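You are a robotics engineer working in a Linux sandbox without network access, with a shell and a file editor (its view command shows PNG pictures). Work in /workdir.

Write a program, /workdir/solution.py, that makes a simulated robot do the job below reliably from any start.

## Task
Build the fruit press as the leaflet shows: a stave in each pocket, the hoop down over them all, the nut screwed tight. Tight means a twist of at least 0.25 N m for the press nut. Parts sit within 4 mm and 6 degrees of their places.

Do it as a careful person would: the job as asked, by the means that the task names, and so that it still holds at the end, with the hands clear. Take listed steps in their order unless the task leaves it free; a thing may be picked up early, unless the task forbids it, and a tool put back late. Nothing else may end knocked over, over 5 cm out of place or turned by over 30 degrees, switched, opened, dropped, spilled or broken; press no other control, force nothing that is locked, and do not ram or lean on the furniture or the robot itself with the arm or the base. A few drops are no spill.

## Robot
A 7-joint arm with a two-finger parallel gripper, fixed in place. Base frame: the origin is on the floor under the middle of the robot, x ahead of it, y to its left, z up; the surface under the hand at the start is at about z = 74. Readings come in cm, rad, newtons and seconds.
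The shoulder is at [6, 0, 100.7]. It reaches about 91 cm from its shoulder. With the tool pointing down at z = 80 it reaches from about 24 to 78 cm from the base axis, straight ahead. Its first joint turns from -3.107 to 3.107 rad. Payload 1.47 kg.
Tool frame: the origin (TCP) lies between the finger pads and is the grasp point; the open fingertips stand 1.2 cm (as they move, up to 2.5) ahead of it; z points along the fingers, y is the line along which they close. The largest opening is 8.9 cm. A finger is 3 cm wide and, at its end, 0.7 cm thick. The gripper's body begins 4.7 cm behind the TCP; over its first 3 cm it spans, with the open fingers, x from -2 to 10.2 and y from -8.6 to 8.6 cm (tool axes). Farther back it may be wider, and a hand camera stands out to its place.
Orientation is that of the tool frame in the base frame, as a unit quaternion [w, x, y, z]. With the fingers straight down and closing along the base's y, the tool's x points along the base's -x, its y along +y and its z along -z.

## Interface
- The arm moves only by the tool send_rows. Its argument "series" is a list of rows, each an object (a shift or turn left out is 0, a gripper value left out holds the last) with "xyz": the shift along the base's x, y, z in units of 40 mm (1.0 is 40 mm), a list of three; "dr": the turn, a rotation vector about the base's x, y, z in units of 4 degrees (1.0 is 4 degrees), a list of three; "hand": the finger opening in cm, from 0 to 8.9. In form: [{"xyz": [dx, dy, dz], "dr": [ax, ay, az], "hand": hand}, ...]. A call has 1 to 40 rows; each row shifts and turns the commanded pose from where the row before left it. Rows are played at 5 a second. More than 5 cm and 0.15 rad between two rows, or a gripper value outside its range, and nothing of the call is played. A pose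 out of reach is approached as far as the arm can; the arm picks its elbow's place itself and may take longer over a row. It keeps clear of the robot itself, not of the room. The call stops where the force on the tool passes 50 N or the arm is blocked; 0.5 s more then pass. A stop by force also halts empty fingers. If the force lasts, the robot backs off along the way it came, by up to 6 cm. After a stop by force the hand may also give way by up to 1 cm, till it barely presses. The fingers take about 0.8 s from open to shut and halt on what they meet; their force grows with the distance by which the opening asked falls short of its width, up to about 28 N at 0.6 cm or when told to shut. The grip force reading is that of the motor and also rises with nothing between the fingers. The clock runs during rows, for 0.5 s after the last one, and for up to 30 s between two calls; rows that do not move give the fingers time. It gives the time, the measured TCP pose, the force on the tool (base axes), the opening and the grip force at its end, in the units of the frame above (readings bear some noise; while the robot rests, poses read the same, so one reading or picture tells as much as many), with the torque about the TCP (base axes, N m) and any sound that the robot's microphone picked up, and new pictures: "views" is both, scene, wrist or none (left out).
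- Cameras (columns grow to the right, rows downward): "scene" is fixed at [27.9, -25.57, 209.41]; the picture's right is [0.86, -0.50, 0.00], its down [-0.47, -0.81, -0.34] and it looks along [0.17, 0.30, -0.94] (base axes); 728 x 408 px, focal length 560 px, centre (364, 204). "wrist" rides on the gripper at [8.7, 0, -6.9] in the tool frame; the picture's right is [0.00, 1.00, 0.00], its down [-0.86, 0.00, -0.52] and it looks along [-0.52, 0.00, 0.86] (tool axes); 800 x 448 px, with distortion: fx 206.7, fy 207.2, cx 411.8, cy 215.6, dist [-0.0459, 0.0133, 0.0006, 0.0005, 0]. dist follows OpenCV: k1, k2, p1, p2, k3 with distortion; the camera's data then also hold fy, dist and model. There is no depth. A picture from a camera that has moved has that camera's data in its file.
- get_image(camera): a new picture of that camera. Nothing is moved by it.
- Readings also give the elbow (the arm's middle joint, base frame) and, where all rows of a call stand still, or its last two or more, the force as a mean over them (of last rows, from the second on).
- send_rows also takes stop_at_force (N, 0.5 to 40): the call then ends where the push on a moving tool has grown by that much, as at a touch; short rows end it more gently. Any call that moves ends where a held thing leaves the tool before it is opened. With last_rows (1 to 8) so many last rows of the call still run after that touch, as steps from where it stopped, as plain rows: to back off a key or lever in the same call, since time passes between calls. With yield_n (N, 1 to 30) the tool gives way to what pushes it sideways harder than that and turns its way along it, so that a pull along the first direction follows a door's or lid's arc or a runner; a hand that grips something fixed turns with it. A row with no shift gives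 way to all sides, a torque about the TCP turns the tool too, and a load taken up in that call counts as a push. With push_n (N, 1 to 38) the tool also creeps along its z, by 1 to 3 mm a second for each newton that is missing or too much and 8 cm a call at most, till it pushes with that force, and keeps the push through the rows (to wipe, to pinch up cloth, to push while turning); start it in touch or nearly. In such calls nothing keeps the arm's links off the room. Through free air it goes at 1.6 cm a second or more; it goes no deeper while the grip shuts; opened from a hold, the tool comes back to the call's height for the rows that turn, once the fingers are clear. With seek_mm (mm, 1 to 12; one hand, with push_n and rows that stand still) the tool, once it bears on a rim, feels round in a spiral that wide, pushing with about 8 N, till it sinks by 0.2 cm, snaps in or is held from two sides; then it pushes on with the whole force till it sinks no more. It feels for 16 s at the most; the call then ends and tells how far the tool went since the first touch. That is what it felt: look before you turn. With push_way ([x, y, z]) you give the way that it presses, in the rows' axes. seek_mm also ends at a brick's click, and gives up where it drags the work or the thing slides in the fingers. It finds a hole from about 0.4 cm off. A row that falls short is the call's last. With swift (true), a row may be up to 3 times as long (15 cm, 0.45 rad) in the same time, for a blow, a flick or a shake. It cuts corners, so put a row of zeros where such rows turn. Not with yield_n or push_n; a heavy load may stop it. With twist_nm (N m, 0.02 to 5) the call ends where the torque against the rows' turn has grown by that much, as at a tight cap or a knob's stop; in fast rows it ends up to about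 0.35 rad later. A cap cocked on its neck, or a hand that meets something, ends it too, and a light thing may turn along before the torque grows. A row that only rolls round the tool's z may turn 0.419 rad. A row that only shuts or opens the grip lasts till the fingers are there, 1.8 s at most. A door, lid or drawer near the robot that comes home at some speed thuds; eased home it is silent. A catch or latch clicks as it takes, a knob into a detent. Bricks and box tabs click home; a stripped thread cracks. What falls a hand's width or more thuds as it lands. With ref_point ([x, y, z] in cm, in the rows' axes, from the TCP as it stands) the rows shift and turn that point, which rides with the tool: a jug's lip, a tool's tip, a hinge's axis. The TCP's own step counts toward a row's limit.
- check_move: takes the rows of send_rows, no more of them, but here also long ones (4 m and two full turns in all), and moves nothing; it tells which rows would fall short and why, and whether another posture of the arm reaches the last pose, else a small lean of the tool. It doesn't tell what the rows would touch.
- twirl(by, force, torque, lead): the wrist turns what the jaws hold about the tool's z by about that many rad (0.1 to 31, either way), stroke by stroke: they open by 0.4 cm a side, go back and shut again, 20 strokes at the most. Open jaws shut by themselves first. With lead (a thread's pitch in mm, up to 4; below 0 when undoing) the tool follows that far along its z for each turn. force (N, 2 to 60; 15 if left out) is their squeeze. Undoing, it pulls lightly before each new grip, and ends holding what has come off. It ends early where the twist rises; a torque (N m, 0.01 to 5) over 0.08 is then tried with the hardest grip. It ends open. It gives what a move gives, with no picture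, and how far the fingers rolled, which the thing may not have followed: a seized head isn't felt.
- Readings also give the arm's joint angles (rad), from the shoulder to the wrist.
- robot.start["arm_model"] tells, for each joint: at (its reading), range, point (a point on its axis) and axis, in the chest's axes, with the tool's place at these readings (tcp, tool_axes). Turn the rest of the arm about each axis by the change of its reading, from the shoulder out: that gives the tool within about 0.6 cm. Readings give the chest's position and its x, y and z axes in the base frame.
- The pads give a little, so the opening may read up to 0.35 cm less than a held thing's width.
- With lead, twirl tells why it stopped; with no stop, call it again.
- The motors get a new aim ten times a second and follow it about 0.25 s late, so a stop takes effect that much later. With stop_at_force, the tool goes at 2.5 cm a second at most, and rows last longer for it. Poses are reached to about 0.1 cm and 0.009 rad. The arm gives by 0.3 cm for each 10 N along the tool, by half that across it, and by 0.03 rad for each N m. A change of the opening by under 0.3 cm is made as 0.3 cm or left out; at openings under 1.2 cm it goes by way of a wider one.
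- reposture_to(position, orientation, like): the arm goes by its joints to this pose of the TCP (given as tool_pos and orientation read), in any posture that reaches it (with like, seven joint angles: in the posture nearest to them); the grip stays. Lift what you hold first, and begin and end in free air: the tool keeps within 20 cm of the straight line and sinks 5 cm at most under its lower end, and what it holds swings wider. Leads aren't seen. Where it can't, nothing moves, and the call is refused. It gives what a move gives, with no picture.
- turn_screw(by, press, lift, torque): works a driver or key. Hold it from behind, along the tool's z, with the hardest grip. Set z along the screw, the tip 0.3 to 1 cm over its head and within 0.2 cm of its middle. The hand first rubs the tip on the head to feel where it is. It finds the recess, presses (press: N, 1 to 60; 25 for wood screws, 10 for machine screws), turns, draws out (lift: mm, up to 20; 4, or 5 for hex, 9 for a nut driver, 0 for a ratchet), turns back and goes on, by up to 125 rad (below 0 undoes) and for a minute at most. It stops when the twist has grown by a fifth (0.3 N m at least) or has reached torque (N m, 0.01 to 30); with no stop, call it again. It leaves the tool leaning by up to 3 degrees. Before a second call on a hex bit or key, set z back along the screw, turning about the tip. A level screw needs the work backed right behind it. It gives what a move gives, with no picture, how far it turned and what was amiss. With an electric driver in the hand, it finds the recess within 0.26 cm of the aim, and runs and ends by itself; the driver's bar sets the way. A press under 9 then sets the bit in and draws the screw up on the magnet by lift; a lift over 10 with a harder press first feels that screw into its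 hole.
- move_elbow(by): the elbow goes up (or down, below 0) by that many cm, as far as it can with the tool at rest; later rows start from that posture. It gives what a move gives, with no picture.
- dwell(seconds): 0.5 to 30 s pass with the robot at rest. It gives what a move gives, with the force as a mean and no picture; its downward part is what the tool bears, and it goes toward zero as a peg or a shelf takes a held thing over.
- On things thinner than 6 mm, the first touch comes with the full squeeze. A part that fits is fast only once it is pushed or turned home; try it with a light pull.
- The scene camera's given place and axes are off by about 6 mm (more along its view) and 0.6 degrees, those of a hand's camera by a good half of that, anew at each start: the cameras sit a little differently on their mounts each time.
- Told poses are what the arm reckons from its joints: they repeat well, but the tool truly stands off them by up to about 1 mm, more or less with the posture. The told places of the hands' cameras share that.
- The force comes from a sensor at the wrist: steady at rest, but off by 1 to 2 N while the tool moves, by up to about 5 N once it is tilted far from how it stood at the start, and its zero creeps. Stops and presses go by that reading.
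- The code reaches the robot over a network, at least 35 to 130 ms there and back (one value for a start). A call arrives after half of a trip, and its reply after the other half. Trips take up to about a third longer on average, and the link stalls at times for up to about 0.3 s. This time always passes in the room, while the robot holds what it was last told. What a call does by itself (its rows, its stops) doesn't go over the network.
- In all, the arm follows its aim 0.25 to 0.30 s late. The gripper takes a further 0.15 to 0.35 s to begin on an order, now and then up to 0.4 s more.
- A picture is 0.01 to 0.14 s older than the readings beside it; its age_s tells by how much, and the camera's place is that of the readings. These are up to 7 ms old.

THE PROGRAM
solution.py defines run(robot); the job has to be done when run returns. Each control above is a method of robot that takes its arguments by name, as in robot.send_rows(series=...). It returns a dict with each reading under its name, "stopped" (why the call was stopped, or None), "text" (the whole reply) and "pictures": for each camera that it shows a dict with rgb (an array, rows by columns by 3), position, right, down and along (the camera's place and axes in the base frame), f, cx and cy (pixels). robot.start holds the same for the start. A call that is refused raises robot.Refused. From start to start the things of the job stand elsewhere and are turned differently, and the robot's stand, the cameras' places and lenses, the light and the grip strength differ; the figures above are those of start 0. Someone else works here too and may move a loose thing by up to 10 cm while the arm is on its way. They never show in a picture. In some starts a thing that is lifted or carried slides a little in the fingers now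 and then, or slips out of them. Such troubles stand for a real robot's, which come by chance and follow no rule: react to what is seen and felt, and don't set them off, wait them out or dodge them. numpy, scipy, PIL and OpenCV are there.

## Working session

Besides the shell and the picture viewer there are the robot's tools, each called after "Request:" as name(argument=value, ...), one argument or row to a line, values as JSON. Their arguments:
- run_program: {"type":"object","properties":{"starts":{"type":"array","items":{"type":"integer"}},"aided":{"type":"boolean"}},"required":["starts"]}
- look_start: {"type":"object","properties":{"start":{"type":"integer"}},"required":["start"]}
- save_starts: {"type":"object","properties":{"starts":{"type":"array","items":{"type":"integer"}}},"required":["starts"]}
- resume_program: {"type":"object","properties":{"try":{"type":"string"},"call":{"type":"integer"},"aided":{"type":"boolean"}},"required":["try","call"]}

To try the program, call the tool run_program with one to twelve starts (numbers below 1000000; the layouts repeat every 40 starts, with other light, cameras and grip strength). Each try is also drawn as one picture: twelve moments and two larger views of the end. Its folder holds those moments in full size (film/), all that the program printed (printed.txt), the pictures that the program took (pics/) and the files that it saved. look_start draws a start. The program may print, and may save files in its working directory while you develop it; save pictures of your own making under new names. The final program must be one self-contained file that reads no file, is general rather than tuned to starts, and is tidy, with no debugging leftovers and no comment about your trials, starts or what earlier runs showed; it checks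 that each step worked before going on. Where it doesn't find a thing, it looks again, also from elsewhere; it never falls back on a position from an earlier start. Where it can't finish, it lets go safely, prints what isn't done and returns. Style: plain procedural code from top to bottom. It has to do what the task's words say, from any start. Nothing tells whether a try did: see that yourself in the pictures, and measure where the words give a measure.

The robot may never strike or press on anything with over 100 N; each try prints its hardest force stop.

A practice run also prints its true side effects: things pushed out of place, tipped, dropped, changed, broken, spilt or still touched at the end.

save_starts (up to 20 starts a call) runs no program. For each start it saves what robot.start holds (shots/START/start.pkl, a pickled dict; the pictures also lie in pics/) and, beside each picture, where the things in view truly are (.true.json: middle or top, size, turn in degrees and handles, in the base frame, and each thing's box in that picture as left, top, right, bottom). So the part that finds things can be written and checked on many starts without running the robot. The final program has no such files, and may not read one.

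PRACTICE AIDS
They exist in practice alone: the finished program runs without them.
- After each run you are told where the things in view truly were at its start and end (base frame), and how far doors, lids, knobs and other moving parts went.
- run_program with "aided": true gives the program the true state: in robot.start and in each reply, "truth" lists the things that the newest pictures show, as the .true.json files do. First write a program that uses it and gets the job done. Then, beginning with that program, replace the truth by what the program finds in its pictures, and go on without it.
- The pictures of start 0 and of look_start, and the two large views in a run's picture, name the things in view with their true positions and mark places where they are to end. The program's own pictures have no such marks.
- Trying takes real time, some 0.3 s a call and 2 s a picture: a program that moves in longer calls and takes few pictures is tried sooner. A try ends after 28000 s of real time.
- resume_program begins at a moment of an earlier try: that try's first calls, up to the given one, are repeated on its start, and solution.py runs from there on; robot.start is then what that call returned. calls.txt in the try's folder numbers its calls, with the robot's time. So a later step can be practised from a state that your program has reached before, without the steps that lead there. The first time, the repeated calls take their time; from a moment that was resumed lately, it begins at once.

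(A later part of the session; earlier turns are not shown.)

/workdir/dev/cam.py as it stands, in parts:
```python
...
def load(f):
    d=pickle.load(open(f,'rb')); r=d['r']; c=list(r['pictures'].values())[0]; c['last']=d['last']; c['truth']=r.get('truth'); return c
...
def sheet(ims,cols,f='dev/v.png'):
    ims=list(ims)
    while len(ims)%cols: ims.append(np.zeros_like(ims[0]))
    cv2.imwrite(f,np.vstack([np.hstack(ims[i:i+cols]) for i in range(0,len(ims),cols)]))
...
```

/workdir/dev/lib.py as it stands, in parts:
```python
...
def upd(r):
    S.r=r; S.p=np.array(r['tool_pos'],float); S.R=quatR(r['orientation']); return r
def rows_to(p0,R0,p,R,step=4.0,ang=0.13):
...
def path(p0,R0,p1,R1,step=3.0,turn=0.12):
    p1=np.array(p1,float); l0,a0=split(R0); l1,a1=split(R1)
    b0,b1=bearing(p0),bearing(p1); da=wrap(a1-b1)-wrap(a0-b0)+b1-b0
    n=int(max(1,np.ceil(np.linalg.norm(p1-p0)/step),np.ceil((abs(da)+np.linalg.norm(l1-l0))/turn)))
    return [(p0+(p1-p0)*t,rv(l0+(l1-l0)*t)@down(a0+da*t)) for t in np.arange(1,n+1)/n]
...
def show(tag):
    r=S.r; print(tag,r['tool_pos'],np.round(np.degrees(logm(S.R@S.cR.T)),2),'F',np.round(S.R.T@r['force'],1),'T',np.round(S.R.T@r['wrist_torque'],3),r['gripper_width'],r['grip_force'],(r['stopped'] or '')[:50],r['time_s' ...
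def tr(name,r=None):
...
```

View /workdir/dev/v.png

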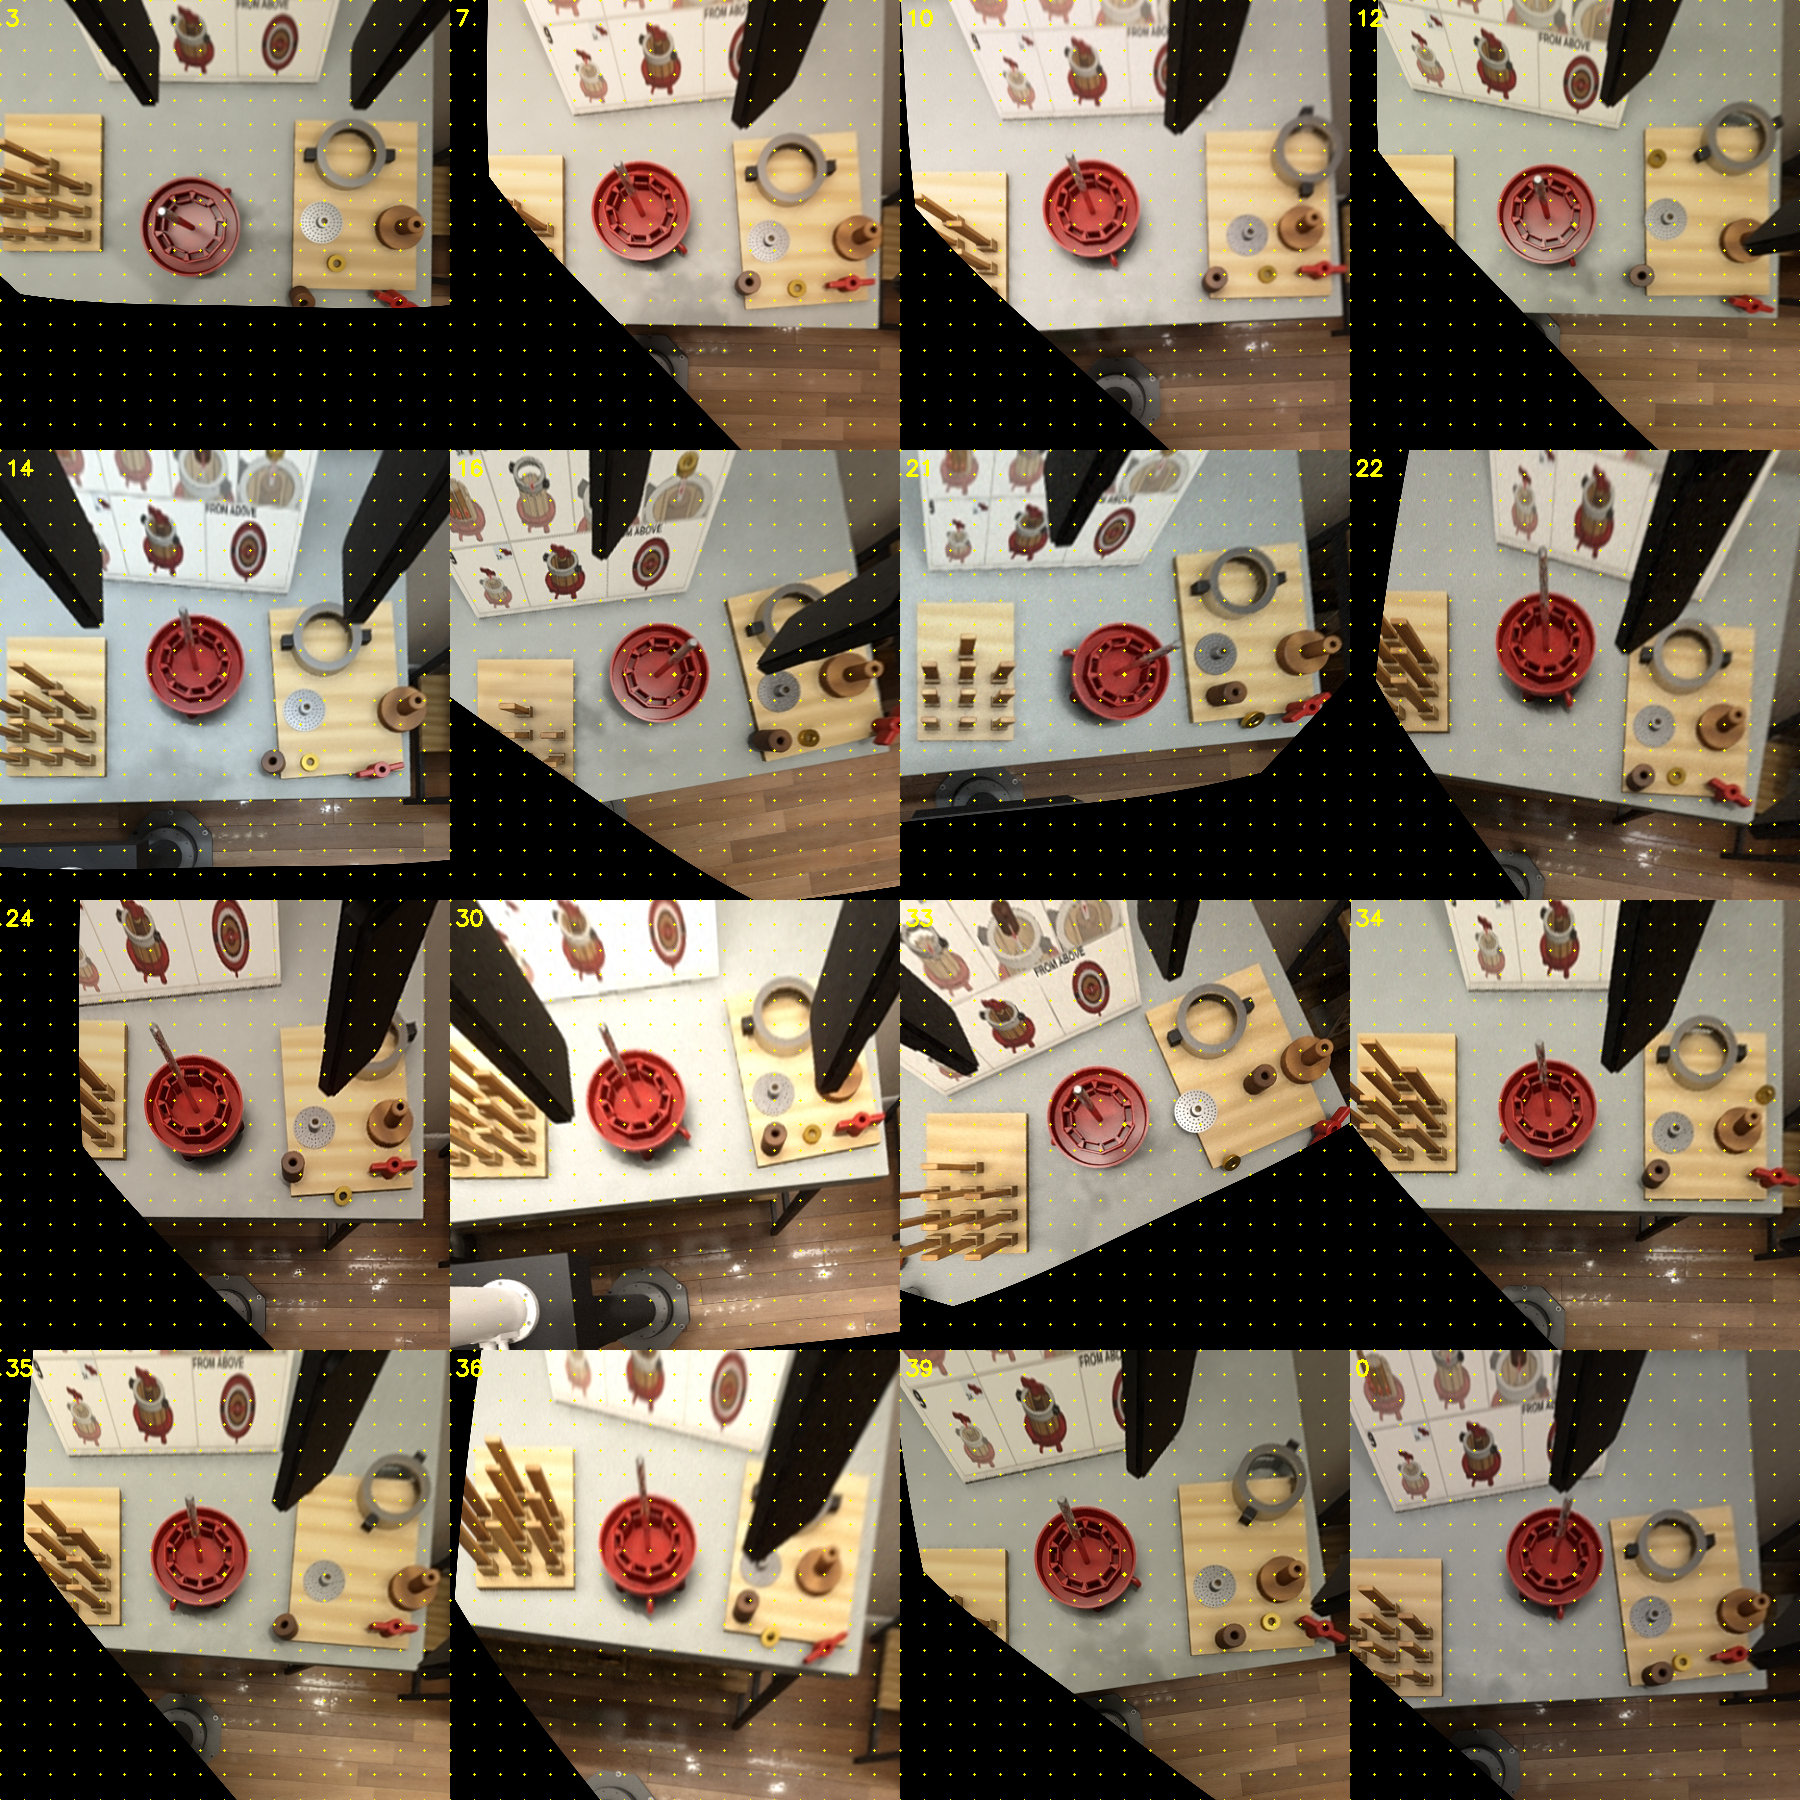

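```bash
mkdir -p /workdir/src; cd /workdir; cat > src/a_base.py <<'E'
"""Build the fruit press: strainer, plate, ten staves, hoop, spacer, washer, wing nut.

Lengths are in cm. A pose is a 4 x 4 matrix in the base frame. Every part is described
by a few rings and boxes, which serve to find its edges in the wrist camera's pictures
and to keep the hand clear of it.
"""
from types import SimpleNamespace as Bag

import cv2
import numpy as np
from scipy.spatial.transform import Rotation

TABLE = 74.0
BOARD = 75.0
UP = np.array([0.0, 0.0, 1.0])

arm = Bag()        # the robot, its kinematics, its last reading and its commanded pose
eye = Bag()        # the wrist camera's lens, mount and colour balance
things = {}        # name -> Bag(kind, pose) of all that has been found and is not in the hand


# ---------------------------------------------------------------- geometry

def rot(vector):
    return cv2.Rodrigues(np.array(vector, float))[0]


def turn_of(matrix):
    return Rotation.from_matrix(matrix[:3, :3]).as_rotvec()


def pose(place=(0, 0, 0), axes=np.eye(3)):
    result = np.eye(4)
    result[:3, :3], result[:3, 3] = axes, place
    return result


def spin(angle):
    return pose(axes=rot(UP * angle))


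def inverse(frame):
    return pose(-frame[:3, 3] @ frame[:3, :3], frame[:3, :3].T)


def apply(frame, points):
    return points @ frame[:3, :3].T + frame[:3, 3]


def shifted(frame, shift):
    return pose(frame[:3, 3] + shift, frame[:3, :3])


def heading(angle):
    return np.array([np.cos(angle), np.sin(angle), 0.0])


def azimuth(vector):
    return np.arctan2(vector[1], vector[0])


def wrap(angle):
    return (angle + np.pi) % (2 * np.pi) - np.pi


def apart(one, other):
    return np.linalg.norm(one[:3, 3] - other[:3, 3])


def tilt_of(frame):
    return np.arccos(np.clip(frame[2, 2], -1, 1))


def ring(inner, outer, low, high):
    return Bag(round=True, inner=inner, outer=outer, low=low, high=high)


def box(x, y, z):
    return Bag(round=False, low=np.array([x[0], y[0], z[0]], float), high=np.array([x[1], y[1], z[1]], float))


def line(start, end, step=0.3):
    """Points along a straight edge, each followed by the edge's direction."""
    start, end = np.array(start, float), np.array(end, float)
    length = np.linalg.norm(end - start)
    count = max(2, round(length / step))
    share = (np.arange(count)[:, None] + 1) / (count + 1)
    return np.c_[start + share * (end - start), np.tile((end - start) / length, (count, 1))]


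def circle(radius, z, step=0.3):
    angle = np.linspace(0, 2 * np.pi, max(12, round(2 * np.pi * radius / step)), endpoint=False)
    cos, sin, zero = np.cos(angle), np.sin(angle), 0 * angle
    return np.c_[radius * cos, radius * sin, zero + z, -sin, cos, zero]


def carried(frame, edges):
    return np.c_[apply(frame, edges[:, :3]), edges[:, 3:] @ frame[:3, :3].T]


def edges_of(solids):
    edges = []
    for solid in solids:
        if solid.round:
            edges += [circle(r, z) for r in (solid.inner, solid.outer) if r for z in (solid.low, solid.high)]
            continue
        for corner in np.ndindex(2, 2, 2):
            start = np.where(corner, solid.high, solid.low)
            edges += [line(start, np.where(np.arange(3) == axis, solid.high, start))
                      for axis in range(3) if not corner[axis]]
    return np.vstack(edges)


def blocked(solids, points, viewer):
    """Which of the points the solids hide from the viewer (all in the solids' frame)."""
    way = viewer - points
    way[np.abs(way) < 1e-9] = 1e-9
    hit = np.zeros(len(points), bool)
    for solid in solids:
        axes = slice(2, 3) if solid.round else slice(0, 3)
        one = (solid.low + 0.02 - points[:, axes]) / way[:, axes]
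        other = (solid.high - 0.02 - points[:, axes]) / way[:, axes]
        first = np.maximum(np.minimum(one, other).max(1), 0)
        last = np.minimum(np.maximum(one, other).min(1), 1)
        crosses = first < last
        if solid.round:
            flat, flat_way = points[:, :2], way[:, :2]
            nearest = np.clip(-(flat * flat_way).sum(1) / (flat_way ** 2).sum(1), first, last)
            radius = [np.hypot(*(flat + t[:, None] * flat_way).T) for t in (nearest, first, last)]
            crosses &= (radius[0] < solid.outer - 0.02) & (np.maximum(radius[1], radius[2]) > solid.inner + 0.02)
        hit |= crosses
    return hit

E
cat > src/b_parts.py <<'E'

# ---------------------------------------------------------------- the parts and the hand
# A part's frame stands in the middle of its underside.

def shape(solids, edges=None, **more):
    return Bag(solids=solids, edges=edges_of(solids) if edges is None else edges, **more)


def pan_edges():
    """The rim, the spindle's tip, and each pocket's outer wall and dividing wedge."""
    half = np.tan(np.pi / 10)
    pocket = np.vstack([line((6.17, -6.17 * half, 5.2), (6.17, 6.17 * half, 5.2)),
                        line((4.7, 1.36, 5.0), (5.7, 1.36, 5.0)), line((4.7, -1.36, 5.0), (5.7, -1.36, 5.0))])
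    return np.vstack([circle(8.7, 4.57), circle(8.7, 2.6), circle(0.42, 14.55)]
                     + [carried(spin(k * np.pi / 5), pocket) for k in range(10)])


PAN = shape([ring(0, 8.7, 2.6, 3.4), ring(8.2, 8.7, 2.6, 4.57), ring(4.3, 6.15, 3.4, 5.0), ring(0, 0.6, 3.4, 14.4)], pan_edges())
STRAINER = shape([ring(0.65, 4.1, 0, 0.2), ring(0.65, 1.17, 0.2, 1.4)])
PLATE = shape([ring(0.7, 4.2, 0, 1.4), ring(0.7, 1.5, 1.4, 4.2)])
SPACER = shape([ring(0.7, 2.1, 0, 3.2)])
WASHER = shape([ring(0.7, 1.7, 0, 0.8)])
NUT = shape([ring(0.65, 1.5, 0, 2.4), box((1.4, 4.4), (-0.55, 0.55), (0.9, 2.4)), box((-4.4, -1.4), (-0.55, 0.55), (0.9, 2.4))])
HOOP = shape([ring(6.0, 6.35, 0, 1.8), ring(4.75, 6.35, 1.6, 1.8), box((6.3, 8.4), (-1, 1), (0, 1.8)), box((-8.4, -6.3), (-1, 1), (0, 1.8))])
STAVE = shape([box((-0.5, 0.5), (-1.3, 1.3), (0, 7.6))])


def fingertip(opening):
    """How far the fingertips stand ahead of the TCP."""
    return np.sqrt(5.5 ** 2 - (opening / 2 - 0.894) ** 2) - 3.0


def hand_solids(opening):
    """Fingers, knuckles and palm in the tool frame."""
    tip, half = fingertip(opening), opening / 2
    solids = []
    for side in (1, -1):
        for inner, outer, back, front in ((0, 0.7, 1.6, 0), (0, 1.45, 3.8, 1.6), (0, 3.3, 6.8, 3.8), (-0.5, 4.2, 9, 5.5)):
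            solids.append(box((-1.5, 1.5), sorted((side * (half + inner), side * (half + outer))), (tip - back, tip - front)))
    return solids + [box((-2, 2), (-5, 5), (-9, -4.7))]

E
cat > src/c_vision.py <<'E'

# ---------------------------------------------------------------- seeing

def project(camera, points):
    """Pixels (columns, rows) of points; what is behind the camera lands outside the picture."""
    local = apply(inverse(camera).astype(points.dtype), points)
    depth = np.maximum(local[..., 2], 0.01)
    x, y = np.clip(local[..., 0] / depth, -3, 3), np.clip(local[..., 1] / depth, -3, 3)
    k1, k2, p1, p2 = eye.dist[:4]
    r2 = x * x + y * y
    scale = 1 + r2 * (k1 + k2 * r2) + 2 * p1 * y + 2 * p2 * x
    return np.stack([eye.f * (x * scale + p2 * r2) + eye.cx, eye.fy * (y * scale + p1 * r2) + eye.cy], -1)


def sample(image, pixels):
    pixels = pixels.astype(np.float32, copy=False)
    return cv2.remap(image, pixels, None, cv2.INTER_LINEAR)


def edge_field(image, blur):
    """Direction of the edge at each pixel as a doubled angle, of length near 1 on a clear edge."""
    gx, gy = cv2.Scharr(image, -1, 1, 0) / 32, cv2.Scharr(image, -1, 0, 1) / 32
    tensor = np.dstack([(gx * gx - gy * gy).sum(2), 2 * (gx * gy).sum(2), (gx * gx + gy * gy).sum(2)])
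    tensor = cv2.GaussianBlur(tensor, (0, 0), blur)
    return tensor[..., :2] / (tensor[..., 2:] + 4 * np.percentile(tensor[..., 2], 30) + 6)


def make_view(rgb, tool, opening):
    image = cv2.GaussianBlur(rgb.astype(np.float32), (0, 0), 0.7)
    return Bag(image=image, tool=tool, hand=hand_solids(opening), held=None,
               fine=edge_field(image, 0.7), coarse=edge_field(image, 1.6))


def outline(kind, frame, view, others=()):
    """The edges of a part that the view can see: points and directions in the part's frame."""
    camera = view.tool @ eye.mount
    viewer = apply(inverse(frame), camera[:3, 3])
    edges = [kind.edges]
    for solid in kind.solids:
        if solid.round and np.hypot(*viewer[:2]) > solid.outer + 1 and solid.high - solid.low > 0.7:
            for side in (1, -1):
                angle = azimuth(viewer) + side * np.arccos(solid.outer / np.hypot(*viewer[:2]))
                foot = solid.outer * heading(angle)
                edges.append(line(foot + UP * solid.low, foot + UP * solid.high))
    edges = np.vstack(edges)
    edges = edges[~blocked(kind.solids, edges[:, :3], viewer)]
    points = apply(frame, edges[:, :3])
    pixels = project(camera, points)
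    rows, columns = view.image.shape[:2]
    seen = (pixels > 6).all(1) & (pixels[:, 0] < columns - 6) & (pixels[:, 1] < rows - 50)
    screens = [(view.hand, view.tool)] + [(other.kind.solids, other.pose) for other in others]
    if view.held and view.held.kind is not kind:
        screens.append((view.held.kind.solids, view.tool @ view.held.pose))
    for solids, place in screens:
        back = inverse(place)
        seen &= ~blocked(solids, apply(back, points), apply(back, camera[:3, 3]))
    return edges[seen]


def traced(camera, edges):
    """Pixels of the edge points and the edges' normals in the picture."""
    pixels = project(camera, edges[:, :3])
    along = project(camera, edges[:, :3] + 0.02 * edges[:, 3:]) - pixels
    along /= np.linalg.norm(along, axis=1, keepdims=True) + 1e-9
    return pixels, np.c_[-along[:, 1], along[:, 0]]


def doubled(normals):
    return np.c_[normals[:, 0] ** 2 - normals[:, 1] ** 2, 2 * normals[:, 0] * normals[:, 1]].astype(np.float32)


def edge_offsets(image, pixels, normals, reach):
    """How far along its normal the nearest clear edge lies from each pixel, and how clear it is."""
    steps = np.arange(-2 * round(reach) - 3, 2 * round(reach) + 4) / 2
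    spots = pixels[:, None] + steps[:, None] * normals[:, None]
    along = np.c_[normals[:, 1], -normals[:, 0]][:, None]
    profile = sum(sample(image, spots + k * along) for k in (-1.2, 0, 1.2)) / 3
    slope = np.linalg.norm(profile[:, 2:] - profile[:, :-2], axis=2)
    before, at, after = slope[:, :-2], slope[:, 1:-1], slope[:, 2:]
    steps = steps[2:-2]
    merit = ((at >= before) & (at > after)) * at / (at + 15) * np.exp(-(steps / reach) ** 2)
    best = np.arange(len(pixels)), merit.argmax(1)
    before, at, after = before[best], at[best], after[best]
    fraction = np.clip(0.5 * (after - before) / (2 * at - before - after + 1e-6), -0.5, 0.5)
    return steps[best[1]] + fraction / 2, (merit[best] > 0) * at ** 2 / (at ** 2 + 36)


def agreement(kind, frame, views, others=()):
    """From 0 to 1: how well the pictures show the part's edges at this pose."""
    marks = []
    for view in views:
        edges = outline(kind, frame, view, others)
        if len(edges):
            pixels, normals = traced(view.tool @ eye.mount, carried(frame, edges))
            marks.append((sample(view.fine, pixels[None])[0] * doubled(normals)).sum(1))
    return sum(m.sum() for m in marks) / (sum(len(m) for m in marks) + 5)


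def fit(kind, start, views, doubt, others=(), reaches=(4, 3, 2, 2, 1.5, 1.5), axes=np.eye(3), mount_doubt=None):
    """Move a pose until the part's edges lie on those in the pictures.

    doubt: how far off the start may be along and about the axes (three cm, three rad).
    With mount_doubt the camera's place on the hand is fitted too.
    """
    frame, total = start, np.zeros(12)
    prior = np.diag(1 / np.r_[doubt, np.full(6, 1e-6) if mount_doubt is None else mount_doubt] ** 2)
    for reach in reaches:
        normal, pull = prior.copy(), -prior @ total
        for view in views:
            camera = view.tool @ eye.mount
            edges = carried(frame, outline(kind, frame, view, others))
            if len(edges) < 4:
                continue
            points = edges[:, :3]
            pixels, normals = traced(camera, edges)
            offset, clear = edge_offsets(view.image, pixels, normals, reach)
            gain = ((project(camera, points + 0.01 * np.eye(3)[:, None]) - pixels) * normals).sum(2).T / 0.01
            rows = np.c_[gain @ axes, np.cross(points - frame[:3, 3], gain) @ axes,
                         -gain @ camera[:3, :3], -np.cross(points - camera[:3, 3], gain) @ camera[:3, :3]]
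            weight = clear / (1 + (offset / (0.45 * reach)) ** 2)
            normal += rows.T @ (weight[:, None] * rows)
            pull += rows.T @ (weight * offset)
        step = np.linalg.solve(normal, pull)
        total += step
        frame = pose(frame[:3, 3] + axes @ step[:3], rot(axes @ step[3:6]) @ frame[:3, :3])
        if mount_doubt is not None:
            eye.mount = eye.mount @ pose(step[6:9], rot(step[9:]))
    return frame, agreement(kind, frame, views, others)

E
cat > dev/t.py <<'E'
import sys,glob,pickle,time,numpy as np,cv2
sys.path.insert(0,'/workdir/dev')
import cam as C
exec(''.join(open(f).read() for f in sorted(glob.glob('/workdir/src/[a-y]_*.py'))),globals())
np.set_printoptions(precision=3,suppress=True,linewidth=170)
def qpose(r):
    q=r['orientation']; return pose(r['tool_pos'],Rotation.from_quat([q[1],q[2],q[3],q[0]]).as_matrix())
def oldview(f):
    c=C.load(f); v=make_view(c['rgb'],qpose(c['last']),c['last']['gripper_width']); v.rgb=c['rgb']; v.truth=c['truth']
    eye.f,eye.fy,eye.cx,eye.cy,eye.dist=c['f'],c['fy'],c['cx'],c['cy'],[float(x) for x in c['dist']]
    return v
NOM=pose((8.69,0,-6.95),Rotation.from_matrix(np.array([[0,1,0],[-0.856,0,-0.517],[-0.517,0,0.856]]).T).as_matrix())
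x4=np.load('/workdir/dev/cal4.npy'); M4=NOM@pose(x4[:3],rot(-x4[3:6]))
def over(v,items,centre,half,size=400,gam=1.3,others=(),txt=''):
    cam=v.tool@eye.mount; u=project(cam,np.array(centre,float)); d=max(3,apply(inverse(cam),np.array(centre,float))[2]); s=size/(2*half*eye.f/d)
    M=np.array([[s,0,size/2-s*u[0]],[0,s,size/2-s*u[1]]])
    im=cv2.warpAffine(np.ascontiguousarray(v.rgb[:,:,::-1]),M,(size,size),flags=cv2.INTER_CUBIC); im=(255*(im/255.)**(1/gam)).astype(np.uint8)
    for kind,fr in items:
        P=apply(fr,outline(kind,fr,v,others)[:,:3]) if hasattr(kind,'solids') else apply(fr,kind[:,:3])
        for p in project(cam,P)*s+M[:,2]: cv2.circle(im,(int(round(p[0]*4)),int(round(p[1]*4))),4,(0,255,0),-1,cv2.LINE_AA,2)
    if txt: cv2.putText(im,txt,(3,14),0,0.5,(0,255,255),1)
    return im
def ypr(f): return np.r_[f[:3,3],np.degrees(azimuth(f[:3,0])),np.degrees(tilt_of(f))].round(2)
E
cat > /tmp/a.py <<'E'
exec(open('/workdir/dev/t.py').read())
fs=sorted(glob.glob('runs/006_start4/*.pkl'))
V=[oldview(f) for f in fs[:23]]
eye.mount=M4
pan=pose((48.3,23.336,74))@spin(np.radians(154.18))
t=time.time()
p,s=fit(PAN,pan,V,(1,1,0.01,1e-4,1e-4,0.1),mount_doubt=np.r_[[0.5]*3,[0.01]*3]); print(ypr(p),s,time.time()-t); d=inverse(NOM)@eye.mount; print(d[:3,3],turn_of(d),x4)
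C.sheet([over(V[i],[(PAN,p)],p[:3,3]+UP*(5 if i<2 else 7),10 if i<2 else 11,800) for i in (0,1,14,22)],2)
E
python3 /tmp/a.py
```

```text
[ 48.29  23.32  74.01 154.33   0.  ] 0.775703 0.4061098098754883
[-0.373 -0.642  0.068] [-0.005  0.004  0.002] [-0.351 -0.582  0.05   0.001 -0.003 -0.003]
```

View /workdir/dev/v.png

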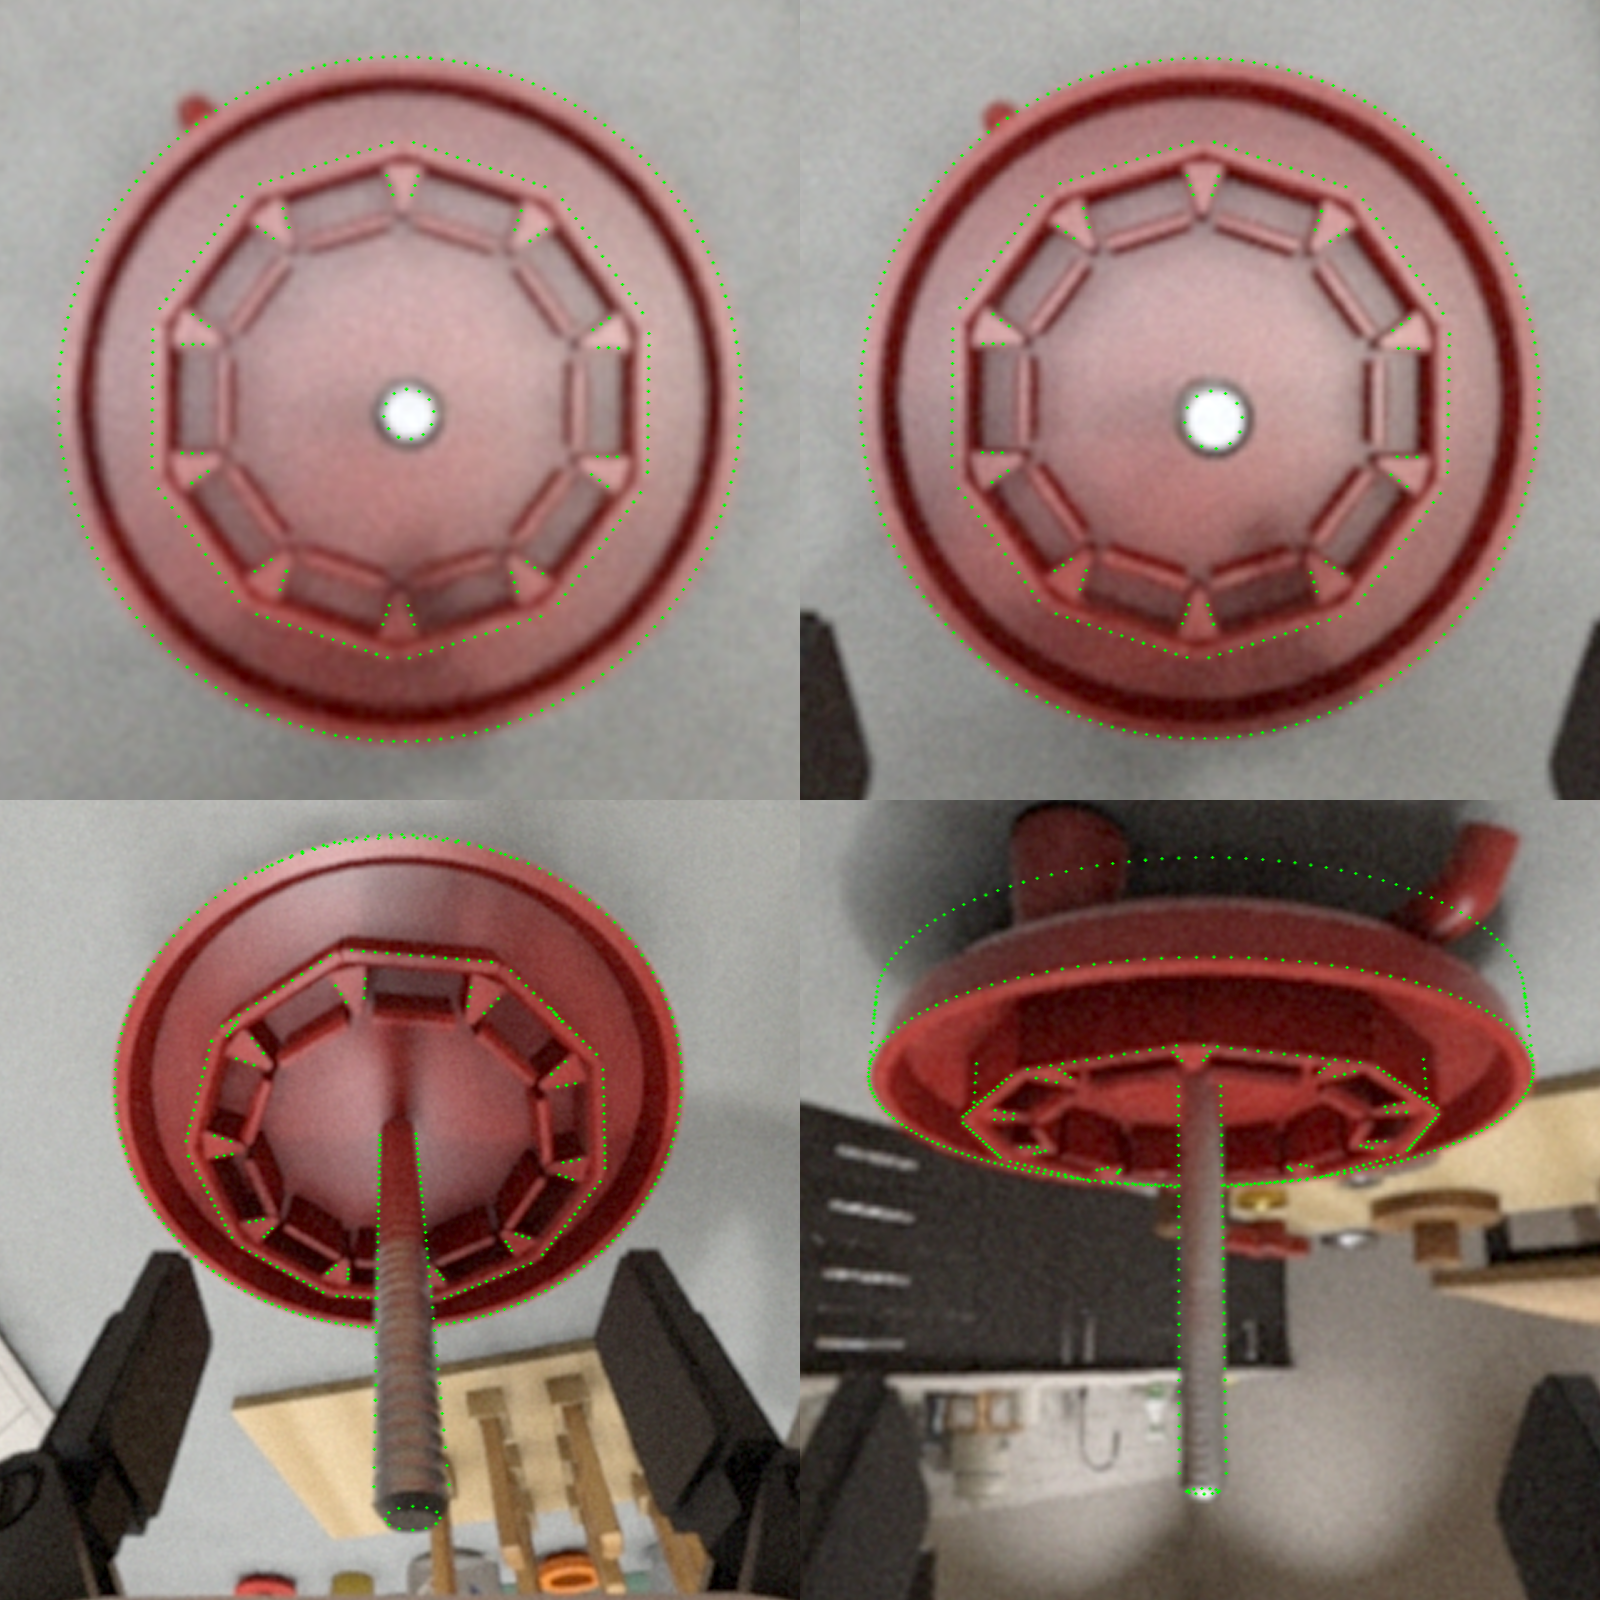

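```bash
cd /workdir; cat >> dev/t.py <<'E'
def groupfit(kind,groups,frame,V,others=(),reach=1.5,its=6):
    "groups: name->(fn(a,b)->edges,a,b); fits a,b of each with the pose fixed"
    out={}
    for name,(fn,*x) in groups.items():
        x=np.array(x,float)
        for it in range(its):
            A=np.eye(len(x))*4.; b=np.zeros(len(x)); cl=[]; rs=[]
            for i,v in enumerate(V):
                fr=frame[i] if isinstance(frame,list) else frame
                cam=v.tool@eye.mount; E=fn(*x)
                k2=Bag(solids=kind.solids,edges=np.c_[E]); vis=outline(k2,fr,v,others); m=(np.abs(E[:,None,:]-vis[None]).sum(2)<1e-9).any(1) if len(vis) else np.zeros(len(E),bool)
                if m.sum()<3: continue
                px,n=traced(cam,carried(fr,E[m])); off,c=edge_offsets(v.image,px,n,reach)
                J=[]
                for k in range(len(x)):
                    E2=fn(*(x+1e-3*np.eye(len(x))[k])); J.append(((project(cam,apply(fr,E2[m,:3]))-px)*n).sum(1)/1e-3 if len(E2)==len(E) else 0*off)
                J=np.array(J).T; w=c/(1+(off/0.7)**2); A+=J.T@(w[:,None]*J); b+=J.T@(w*off); cl.append(c); rs.append(off[c>0.5])
            x+=np.linalg.solve(A,b)
        rs=np.concatenate(rs); out[name]=x; print(name,x,'clear',np.concatenate(cl).mean().round(2),'mad',np.median(np.abs(rs)).round(2),len(rs))
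    return out
E
cat > /tmp/a.py <<'E'
exec(open('/workdir/dev/t.py').read())
fs=sorted(glob.glob('runs/006_start4/*.pkl'))
V=[oldview(f) for f in fs[:23]]
eye.mount=M4
pan=pose((48.3,23.336,74))@spin(np.radians(154.18))
def ten(e): return np.vstack([carried(spin(k*np.pi/5),e) for k in range(10)])
PAN.solids=[ring(0,8.2,2.8,3.4),ring(8.3,8.55,3.4,4.5),ring(4.4,4.55,3.4,5.0),ring(5.95,6.1,3.4,5.0),ring(0,0.56,3.4,14.4)]
G=dict(rim=(circle,8.7,4.57),rimin=(circle,8.25,4.57),floor=(circle,8.05,3.4),low=(circle,8.3,3.0),tip=(circle,0.42,14.55),
 wallo=(lambda r,z:ten(line((r,-1.8,z),(r,1.8,z))),6.17,5.2),walli=(lambda r,z:ten(line((r,-1.3,z),(r,1.3,z))),5.9,5.2),
 inno=(lambda r,z:ten(line((r,-1.1,z),(r,1.1,z))),4.55,5.2),inni=(lambda r,z:ten(line((r,-1.1,z),(r,1.1,z))),4.25,5.2),
 wedge=(lambda t,z:ten(np.vstack([line((4.8,t,z),(5.7,t,z)),line((4.8,-t,z),(5.7,-t,z))])),1.36,5.0))
for it in range(2):
    o=groupfit(PAN,G,pan,V); G={k:(G[k][0],*o[k]) for k in G}
    PAN.edges=np.vstack([G[k][0](*o[k]) for k in ('rim','rimin','tip','walli','wedge')])
    pan,s=fit(PAN,pan,V,(1,1,1e-4,1e-4,1e-4,0.1),mount_doubt=np.r_[[0.5]*3,[0.01]*3],reaches=(2,1.5,1.5,1.5)); d=inverse(NOM)@eye.mount; print(ypr(pan),s,d[:3,3],turn_of(d))
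for i,v in enumerate(V): print(i,(v.tool[:3,3]-pan[:3,3]).round(1),np.degrees([azimuth(v.tool[:3,0]),np.arcsin(v.tool[2,0])]).round(),(ypr(fit(PAN,pan,[v],(1,1,1e-4,1e-4,1e-4,0.1),reaches=(2,1.5,1.5))[0])-ypr(pan))[[0,1,3]])
E
python3 /tmp/a.py
```

```text
rim [8.713 4.555] clear 0.93 mad 0.33 3866
rimin [8.284 4.642] clear 0.96 mad 0.38 3765
floor [8.036 3.405] clear 0.94 mad 0.26 3321
low [8.244 3.107] clear 0.94 mad 1.13 700
tip [ 0.402 14.605] clear 0.86 mad 0.51 248
wallo [6.183 5.238] clear 0.79 mad 0.36 2367
walli [5.877 5.161] clear 0.94 mad 0.43 1966
inno [4.565 5.238] clear 0.92 mad 0.37 1507
inni [4.308 5.109] clear 0.87 mad 0.39 1438
wedge [1.334 4.976] clear 0.96 mad 0.29 1326
[ 48.28  23.32  74.   154.36   0.  ] 0.86073685 [-0.377 -0.612  0.063] [-0.004  0.004  0.002]
rim [8.713 4.561] clear 0.93 mad 0.28 3875
rimin [8.284 4.642] clear 0.96 mad 0.34 3765
floor [8.018 3.441] clear 0.93 mad 0.24 3319
low [8.24 3.13] clear 0.93 mad 1.2 711
tip [ 0.4   14.585] clear 0.86 mad 0.43 254
wallo [6.178 5.261] clear 0.79 mad 0.36 2359
walli [5.871 5.174] clear 0.94 mad 0.38 1968
inno [4.557 5.263] clear 0.91 mad 0.38 1503
inni [4.312 5.109] clear 0.88 mad 0.33 1452
wedge [1.333 4.994] clear 0.96 mad 0.24 1326
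[ 48.28  23.32  74.   154.36   0.01] 0.86042494 [-0.38  -0.615  0.062] [-0.004  0.005  0.002]
0 [-3.4 -1.8 23.6] [29. 31.] [-0.01 -0.03 -0.08]
1 [-3.4 -1.8 17.5] [29. 31.] [-0.01 -0.04 -0.01]
2 [ 3.1  1.8 17.8] [29.  0.] [0.03 0.   0.02]
3 [ 0.2  3.7 17.7] [86. -0.] [-0.02 -0.01 -0.02]
4 [-2.9  2.3 17.6] [144.  -0.] [ 0.03  0.01 -0.02]
5 [ 0.2 -0.4 18.2] [119.  17.] [-0.04  0.01 -0.03]
6 [-4.1  7.7 15.2] [119. -23.] [ 0.09 -0.08 -0.15]
7 [ 3.9  6.4 16. ] [ 58. -17.] [-0.01  0.   -0.14]
8 [ 3.6  0.1 17.7] [ 0. -0.] [0.02 0.   0.05]
9 [-0.3  0.5 18.1] [-61.  17.] [0.01 0.01 0.02]
10 [ 4.2 -7.4 15.1] [-61. -23.] [0.   0.01 0.  ]
11 [-0.8 -3.6 17.7] [-103.    0.] [-0.01 -0.02 -0.04]
12 [ 3.1 -1.6 17.7] [-28.  -0.] [ 0.01  0.03 -0.08]
13 [-0.  0. 19.] [-57.  -0.] [-0.01  0.03 -0.05]
14 [-0.   0.  11.4] [-57.   0.] [0.02 0.   0.  ]
15 [-2.8  4.3 11.5] [-57.   0.] [ 0.   -0.01  0.06]
16 [-0.   0.2 19. ] [29.  0.] [0.   0.01 0.04]
17 [-0.  -0.1 11.5] [29. -0.] [-0.02  0.    0.04]
18 [-4.4 -2.3 11.5] [29. -0.] [0.02 0.01 0.06]
19 [ 0.   0.1 19. ] [115.   0.] [-0.05  0.   -0.02]
20 [-0.1  0.1 11.5] [115.   0.] [ 0.04  0.02 -0.05]
21 [ 2.1 -4.5 11.5] [115.   0.] [-0.02  0.04  0.  ]
22 [-1.2  9.3 13.3] [ 98. -46.] [ 0.04 -0.09  0.1 ]
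```

```bash
cd /workdir; python3 - <<'E'
s=open('src/b_parts.py').read()
a=s.index('def pan_edges'); b=s.index('STRAINER =')
s=s[:a]+'''def pan_edges():
    """The rim, the spindle's tip, and each pocket's outer wall and dividing wedges."""
    pocket = np.vstack([line((5.87, -1.3, 5.18), (5.87, 1.3, 5.18))]
                       + [line((4.8, side, 5.0), (5.7, side, 5.0)) for side in (1.335, -1.335)])
    return np.vstack([circle(8.71, 4.56), circle(8.28, 4.62), circle(0.4, 14.58)]
                     + [carried(spin(k * np.pi / 5), pocket) for k in range(10)])


PAN = shape([ring(0, 8.2, 2.8, 3.4), ring(8.3, 8.6, 3.9, 4.55), ring(4.35, 4.55, 4.4, 5.05), ring(5.95, 6.15, 4.4, 5.05),
             ring(0, 0.57, 3.4, 14.4)], pan_edges())
'''+s[b:]
open('src/b_parts.py','w').write(s)
E
cat > /tmp/a.py <<'E'
exec(open('/workdir/dev/t.py').read())
fs=sorted(glob.glob('runs/006_start4/*.pkl'))
V=[oldview(f) for f in fs]
eye.mount=M4
pan0=pose((48.3,23.336,74))@spin(np.radians(154.18))
pan,s=fit(PAN,pan0,V[:23],(1,1,1e-4,1e-4,1e-4,0.1),mount_doubt=np.r_[[0.5]*3,[0.01]*3]); M=eye.mount.copy(); np.save('dev/M4.npy',M); print(ypr(pan),s)
def err(m,P):
    d=apply(m@inverse(M),P)-m[:3,3]; return (m[:3,3]+d*(P[2]-m[2,3])/d[2]-P)[:2]
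for sub in ([1,13,16,19],[1,13,16,19,11,4],[0,1,11,4],[1,14,17,20],[1,2,3,12],[0,1,6,10,11,4],[1,8,11,3]):
  for dz in (1e-4,0.1):
    eye.mount=NOM
    p,s=fit(PAN,pan0,[V[i] for i in sub],(1,1,dz,1e-4,1e-4,0.1),mount_doubt=np.r_[[0.4]*3,[0.006]*3],reaches=(10,8,6,4,3,2,2,1.5,1.5)); d=inverse(M)@eye.mount
    print(sub,(ypr(p)-ypr(pan))[:4],round(s,2),d[:3,3],turn_of(d)*57.3,err(eye.mount,np.array([1.3,0,8.3])),err(eye.mount,np.array([0,0,1.])))
eye.mount=M
ims=[]
for kind,i0,xy,yaw in ((STRAINER,30,(59.1,7.1),0),(PLATE,35,(67.8,-2.6),0),(SPACER,40,(51.1,2.2),0),(WASHER,45,(56,-1.7),0),(NUT,50,(58.4,-10.4),-30),(HOOP,55,(80.7,6.8),-20)):
    p,s=fit(kind,pose((*xy,75))@spin(np.radians(yaw)),V[i0:i0+5],(1,1,1,.3,.3,.3)); print(ypr(p),s)
    h=max(kind.edges[:,0])*1.1+1
    ims+=[over(V[i0+k],[(kind,p)],p[:3,3]+UP,h,400) for k in (0,3)]
C.sheet(ims,4)
E
python3 /tmp/a.py
```

```text
[ 48.28  23.32  74.   154.36   0.  ] 0.8703789
[1, 13, 16, 19] [-0.02  0.    0.   -0.6 ] 0.9 [ 0.108  0.081 -0.04 ] [ 0.169 -0.308  0.523] [-0.035  0.028] [-0.089  0.014]
[1, 13, 16, 19] [-0.02  0.01 -0.07 -0.61] 0.9 [0.107 0.023 0.015] [ 0.103 -0.306  0.532] [0.004 0.026] [0.004 0.01 ]
[1, 13, 16, 19, 11, 4] [-0.01  0.    0.   -0.51] 0.89 [ 0.103  0.033 -0.045] [ 0.064 -0.27   0.422] [-0.015  0.032] [-0.053  0.023]
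[1, 13, 16, 19, 11, 4] [ 0.    0.   -0.08 -0.5 ] 0.89 [ 0.102 -0.022  0.018] [ 0.016 -0.27   0.421] [0.026 0.03 ] [0.044 0.02 ]
[0, 1, 11, 4] [ 0.   -0.02  0.    0.09] 0.89 [-0.026  0.049 -0.065] [ 0.123  0.017 -0.13 ] [-0.009 -0.021] [-0.064 -0.01 ]
[0, 1, 11, 4] [ 0.01 -0.01 -0.1   0.09] 0.89 [-0.022 -0.022  0.024] [ 0.028  0.011 -0.126] [ 0.033 -0.022] [ 0.054 -0.013]
[1, 14, 17, 20] [ 0.01  0.06  0.   -0.35] 0.83 [ 0.165  0.509 -0.069] [ 1.324 -0.488  1.175] [-0.132  0.048] [-0.36  -0.006]
[1, 14, 17, 20] [ 0.02  0.04  0.21 -0.11] 0.81 [ 0.172  0.849 -0.278] [ 2.03  -0.481  1.171] [-0.253  0.063] [-0.718  0.01 ]
[1, 2, 3, 12] [ 0.02 -0.02  0.   -0.26] 0.88 [ 0.093  0.111 -0.063] [ 0.273 -0.162  0.211] [-0.031  0.051] [-0.108  0.05 ]
[1, 2, 3, 12] [ 0.02 -0.02 -0.09 -0.24] 0.88 [0.085 0.01  0.011] [ 0.114 -0.145  0.197] [0.024 0.046] [0.027 0.042]
[0, 1, 6, 10, 11, 4] [ 0.01 -0.02  0.    0.  ] 0.87 [-0.027 -0.004 -0.074] [ 0.017  0.023 -0.046] [ 0.015 -0.019] [-0.027 -0.016]
[0, 1, 6, 10, 11, 4] [ 0.01 -0.01 -0.05 -0.02] 0.87 [-0.017 -0.025 -0.034] [-0.003  0.002 -0.023] [ 0.03  -0.017] [ 0.02  -0.015]
[1, 8, 11, 3] [-0.01 -0.02  0.   -0.05] 0.89 [ 0.057  0.078 -0.054] [ 0.153 -0.12   0.027] [-0.033  0.023] [-0.093  0.034]
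[1, 8, 11, 3] [-0.01 -0.02 -0.07 -0.07] 0.89 [0.059 0.015 0.005] [ 0.068 -0.128  0.045] [0.005 0.022] [0.002 0.03 ]
[59.09  7.09 75.03 -0.34  1.05] 0.7008807
[67.74 -2.64 74.98 -0.54  0.94] 0.8069197
[51.08  2.15 74.87  0.03  0.64] 0.8039086
[55.99 -1.75 74.98  0.08  1.41] 0.77546316
[ 58.33 -10.45  74.94 -30.08   1.04] 0.5914065
[ 80.64   6.72  75.1  -19.82   0.33] 0.7111362
```

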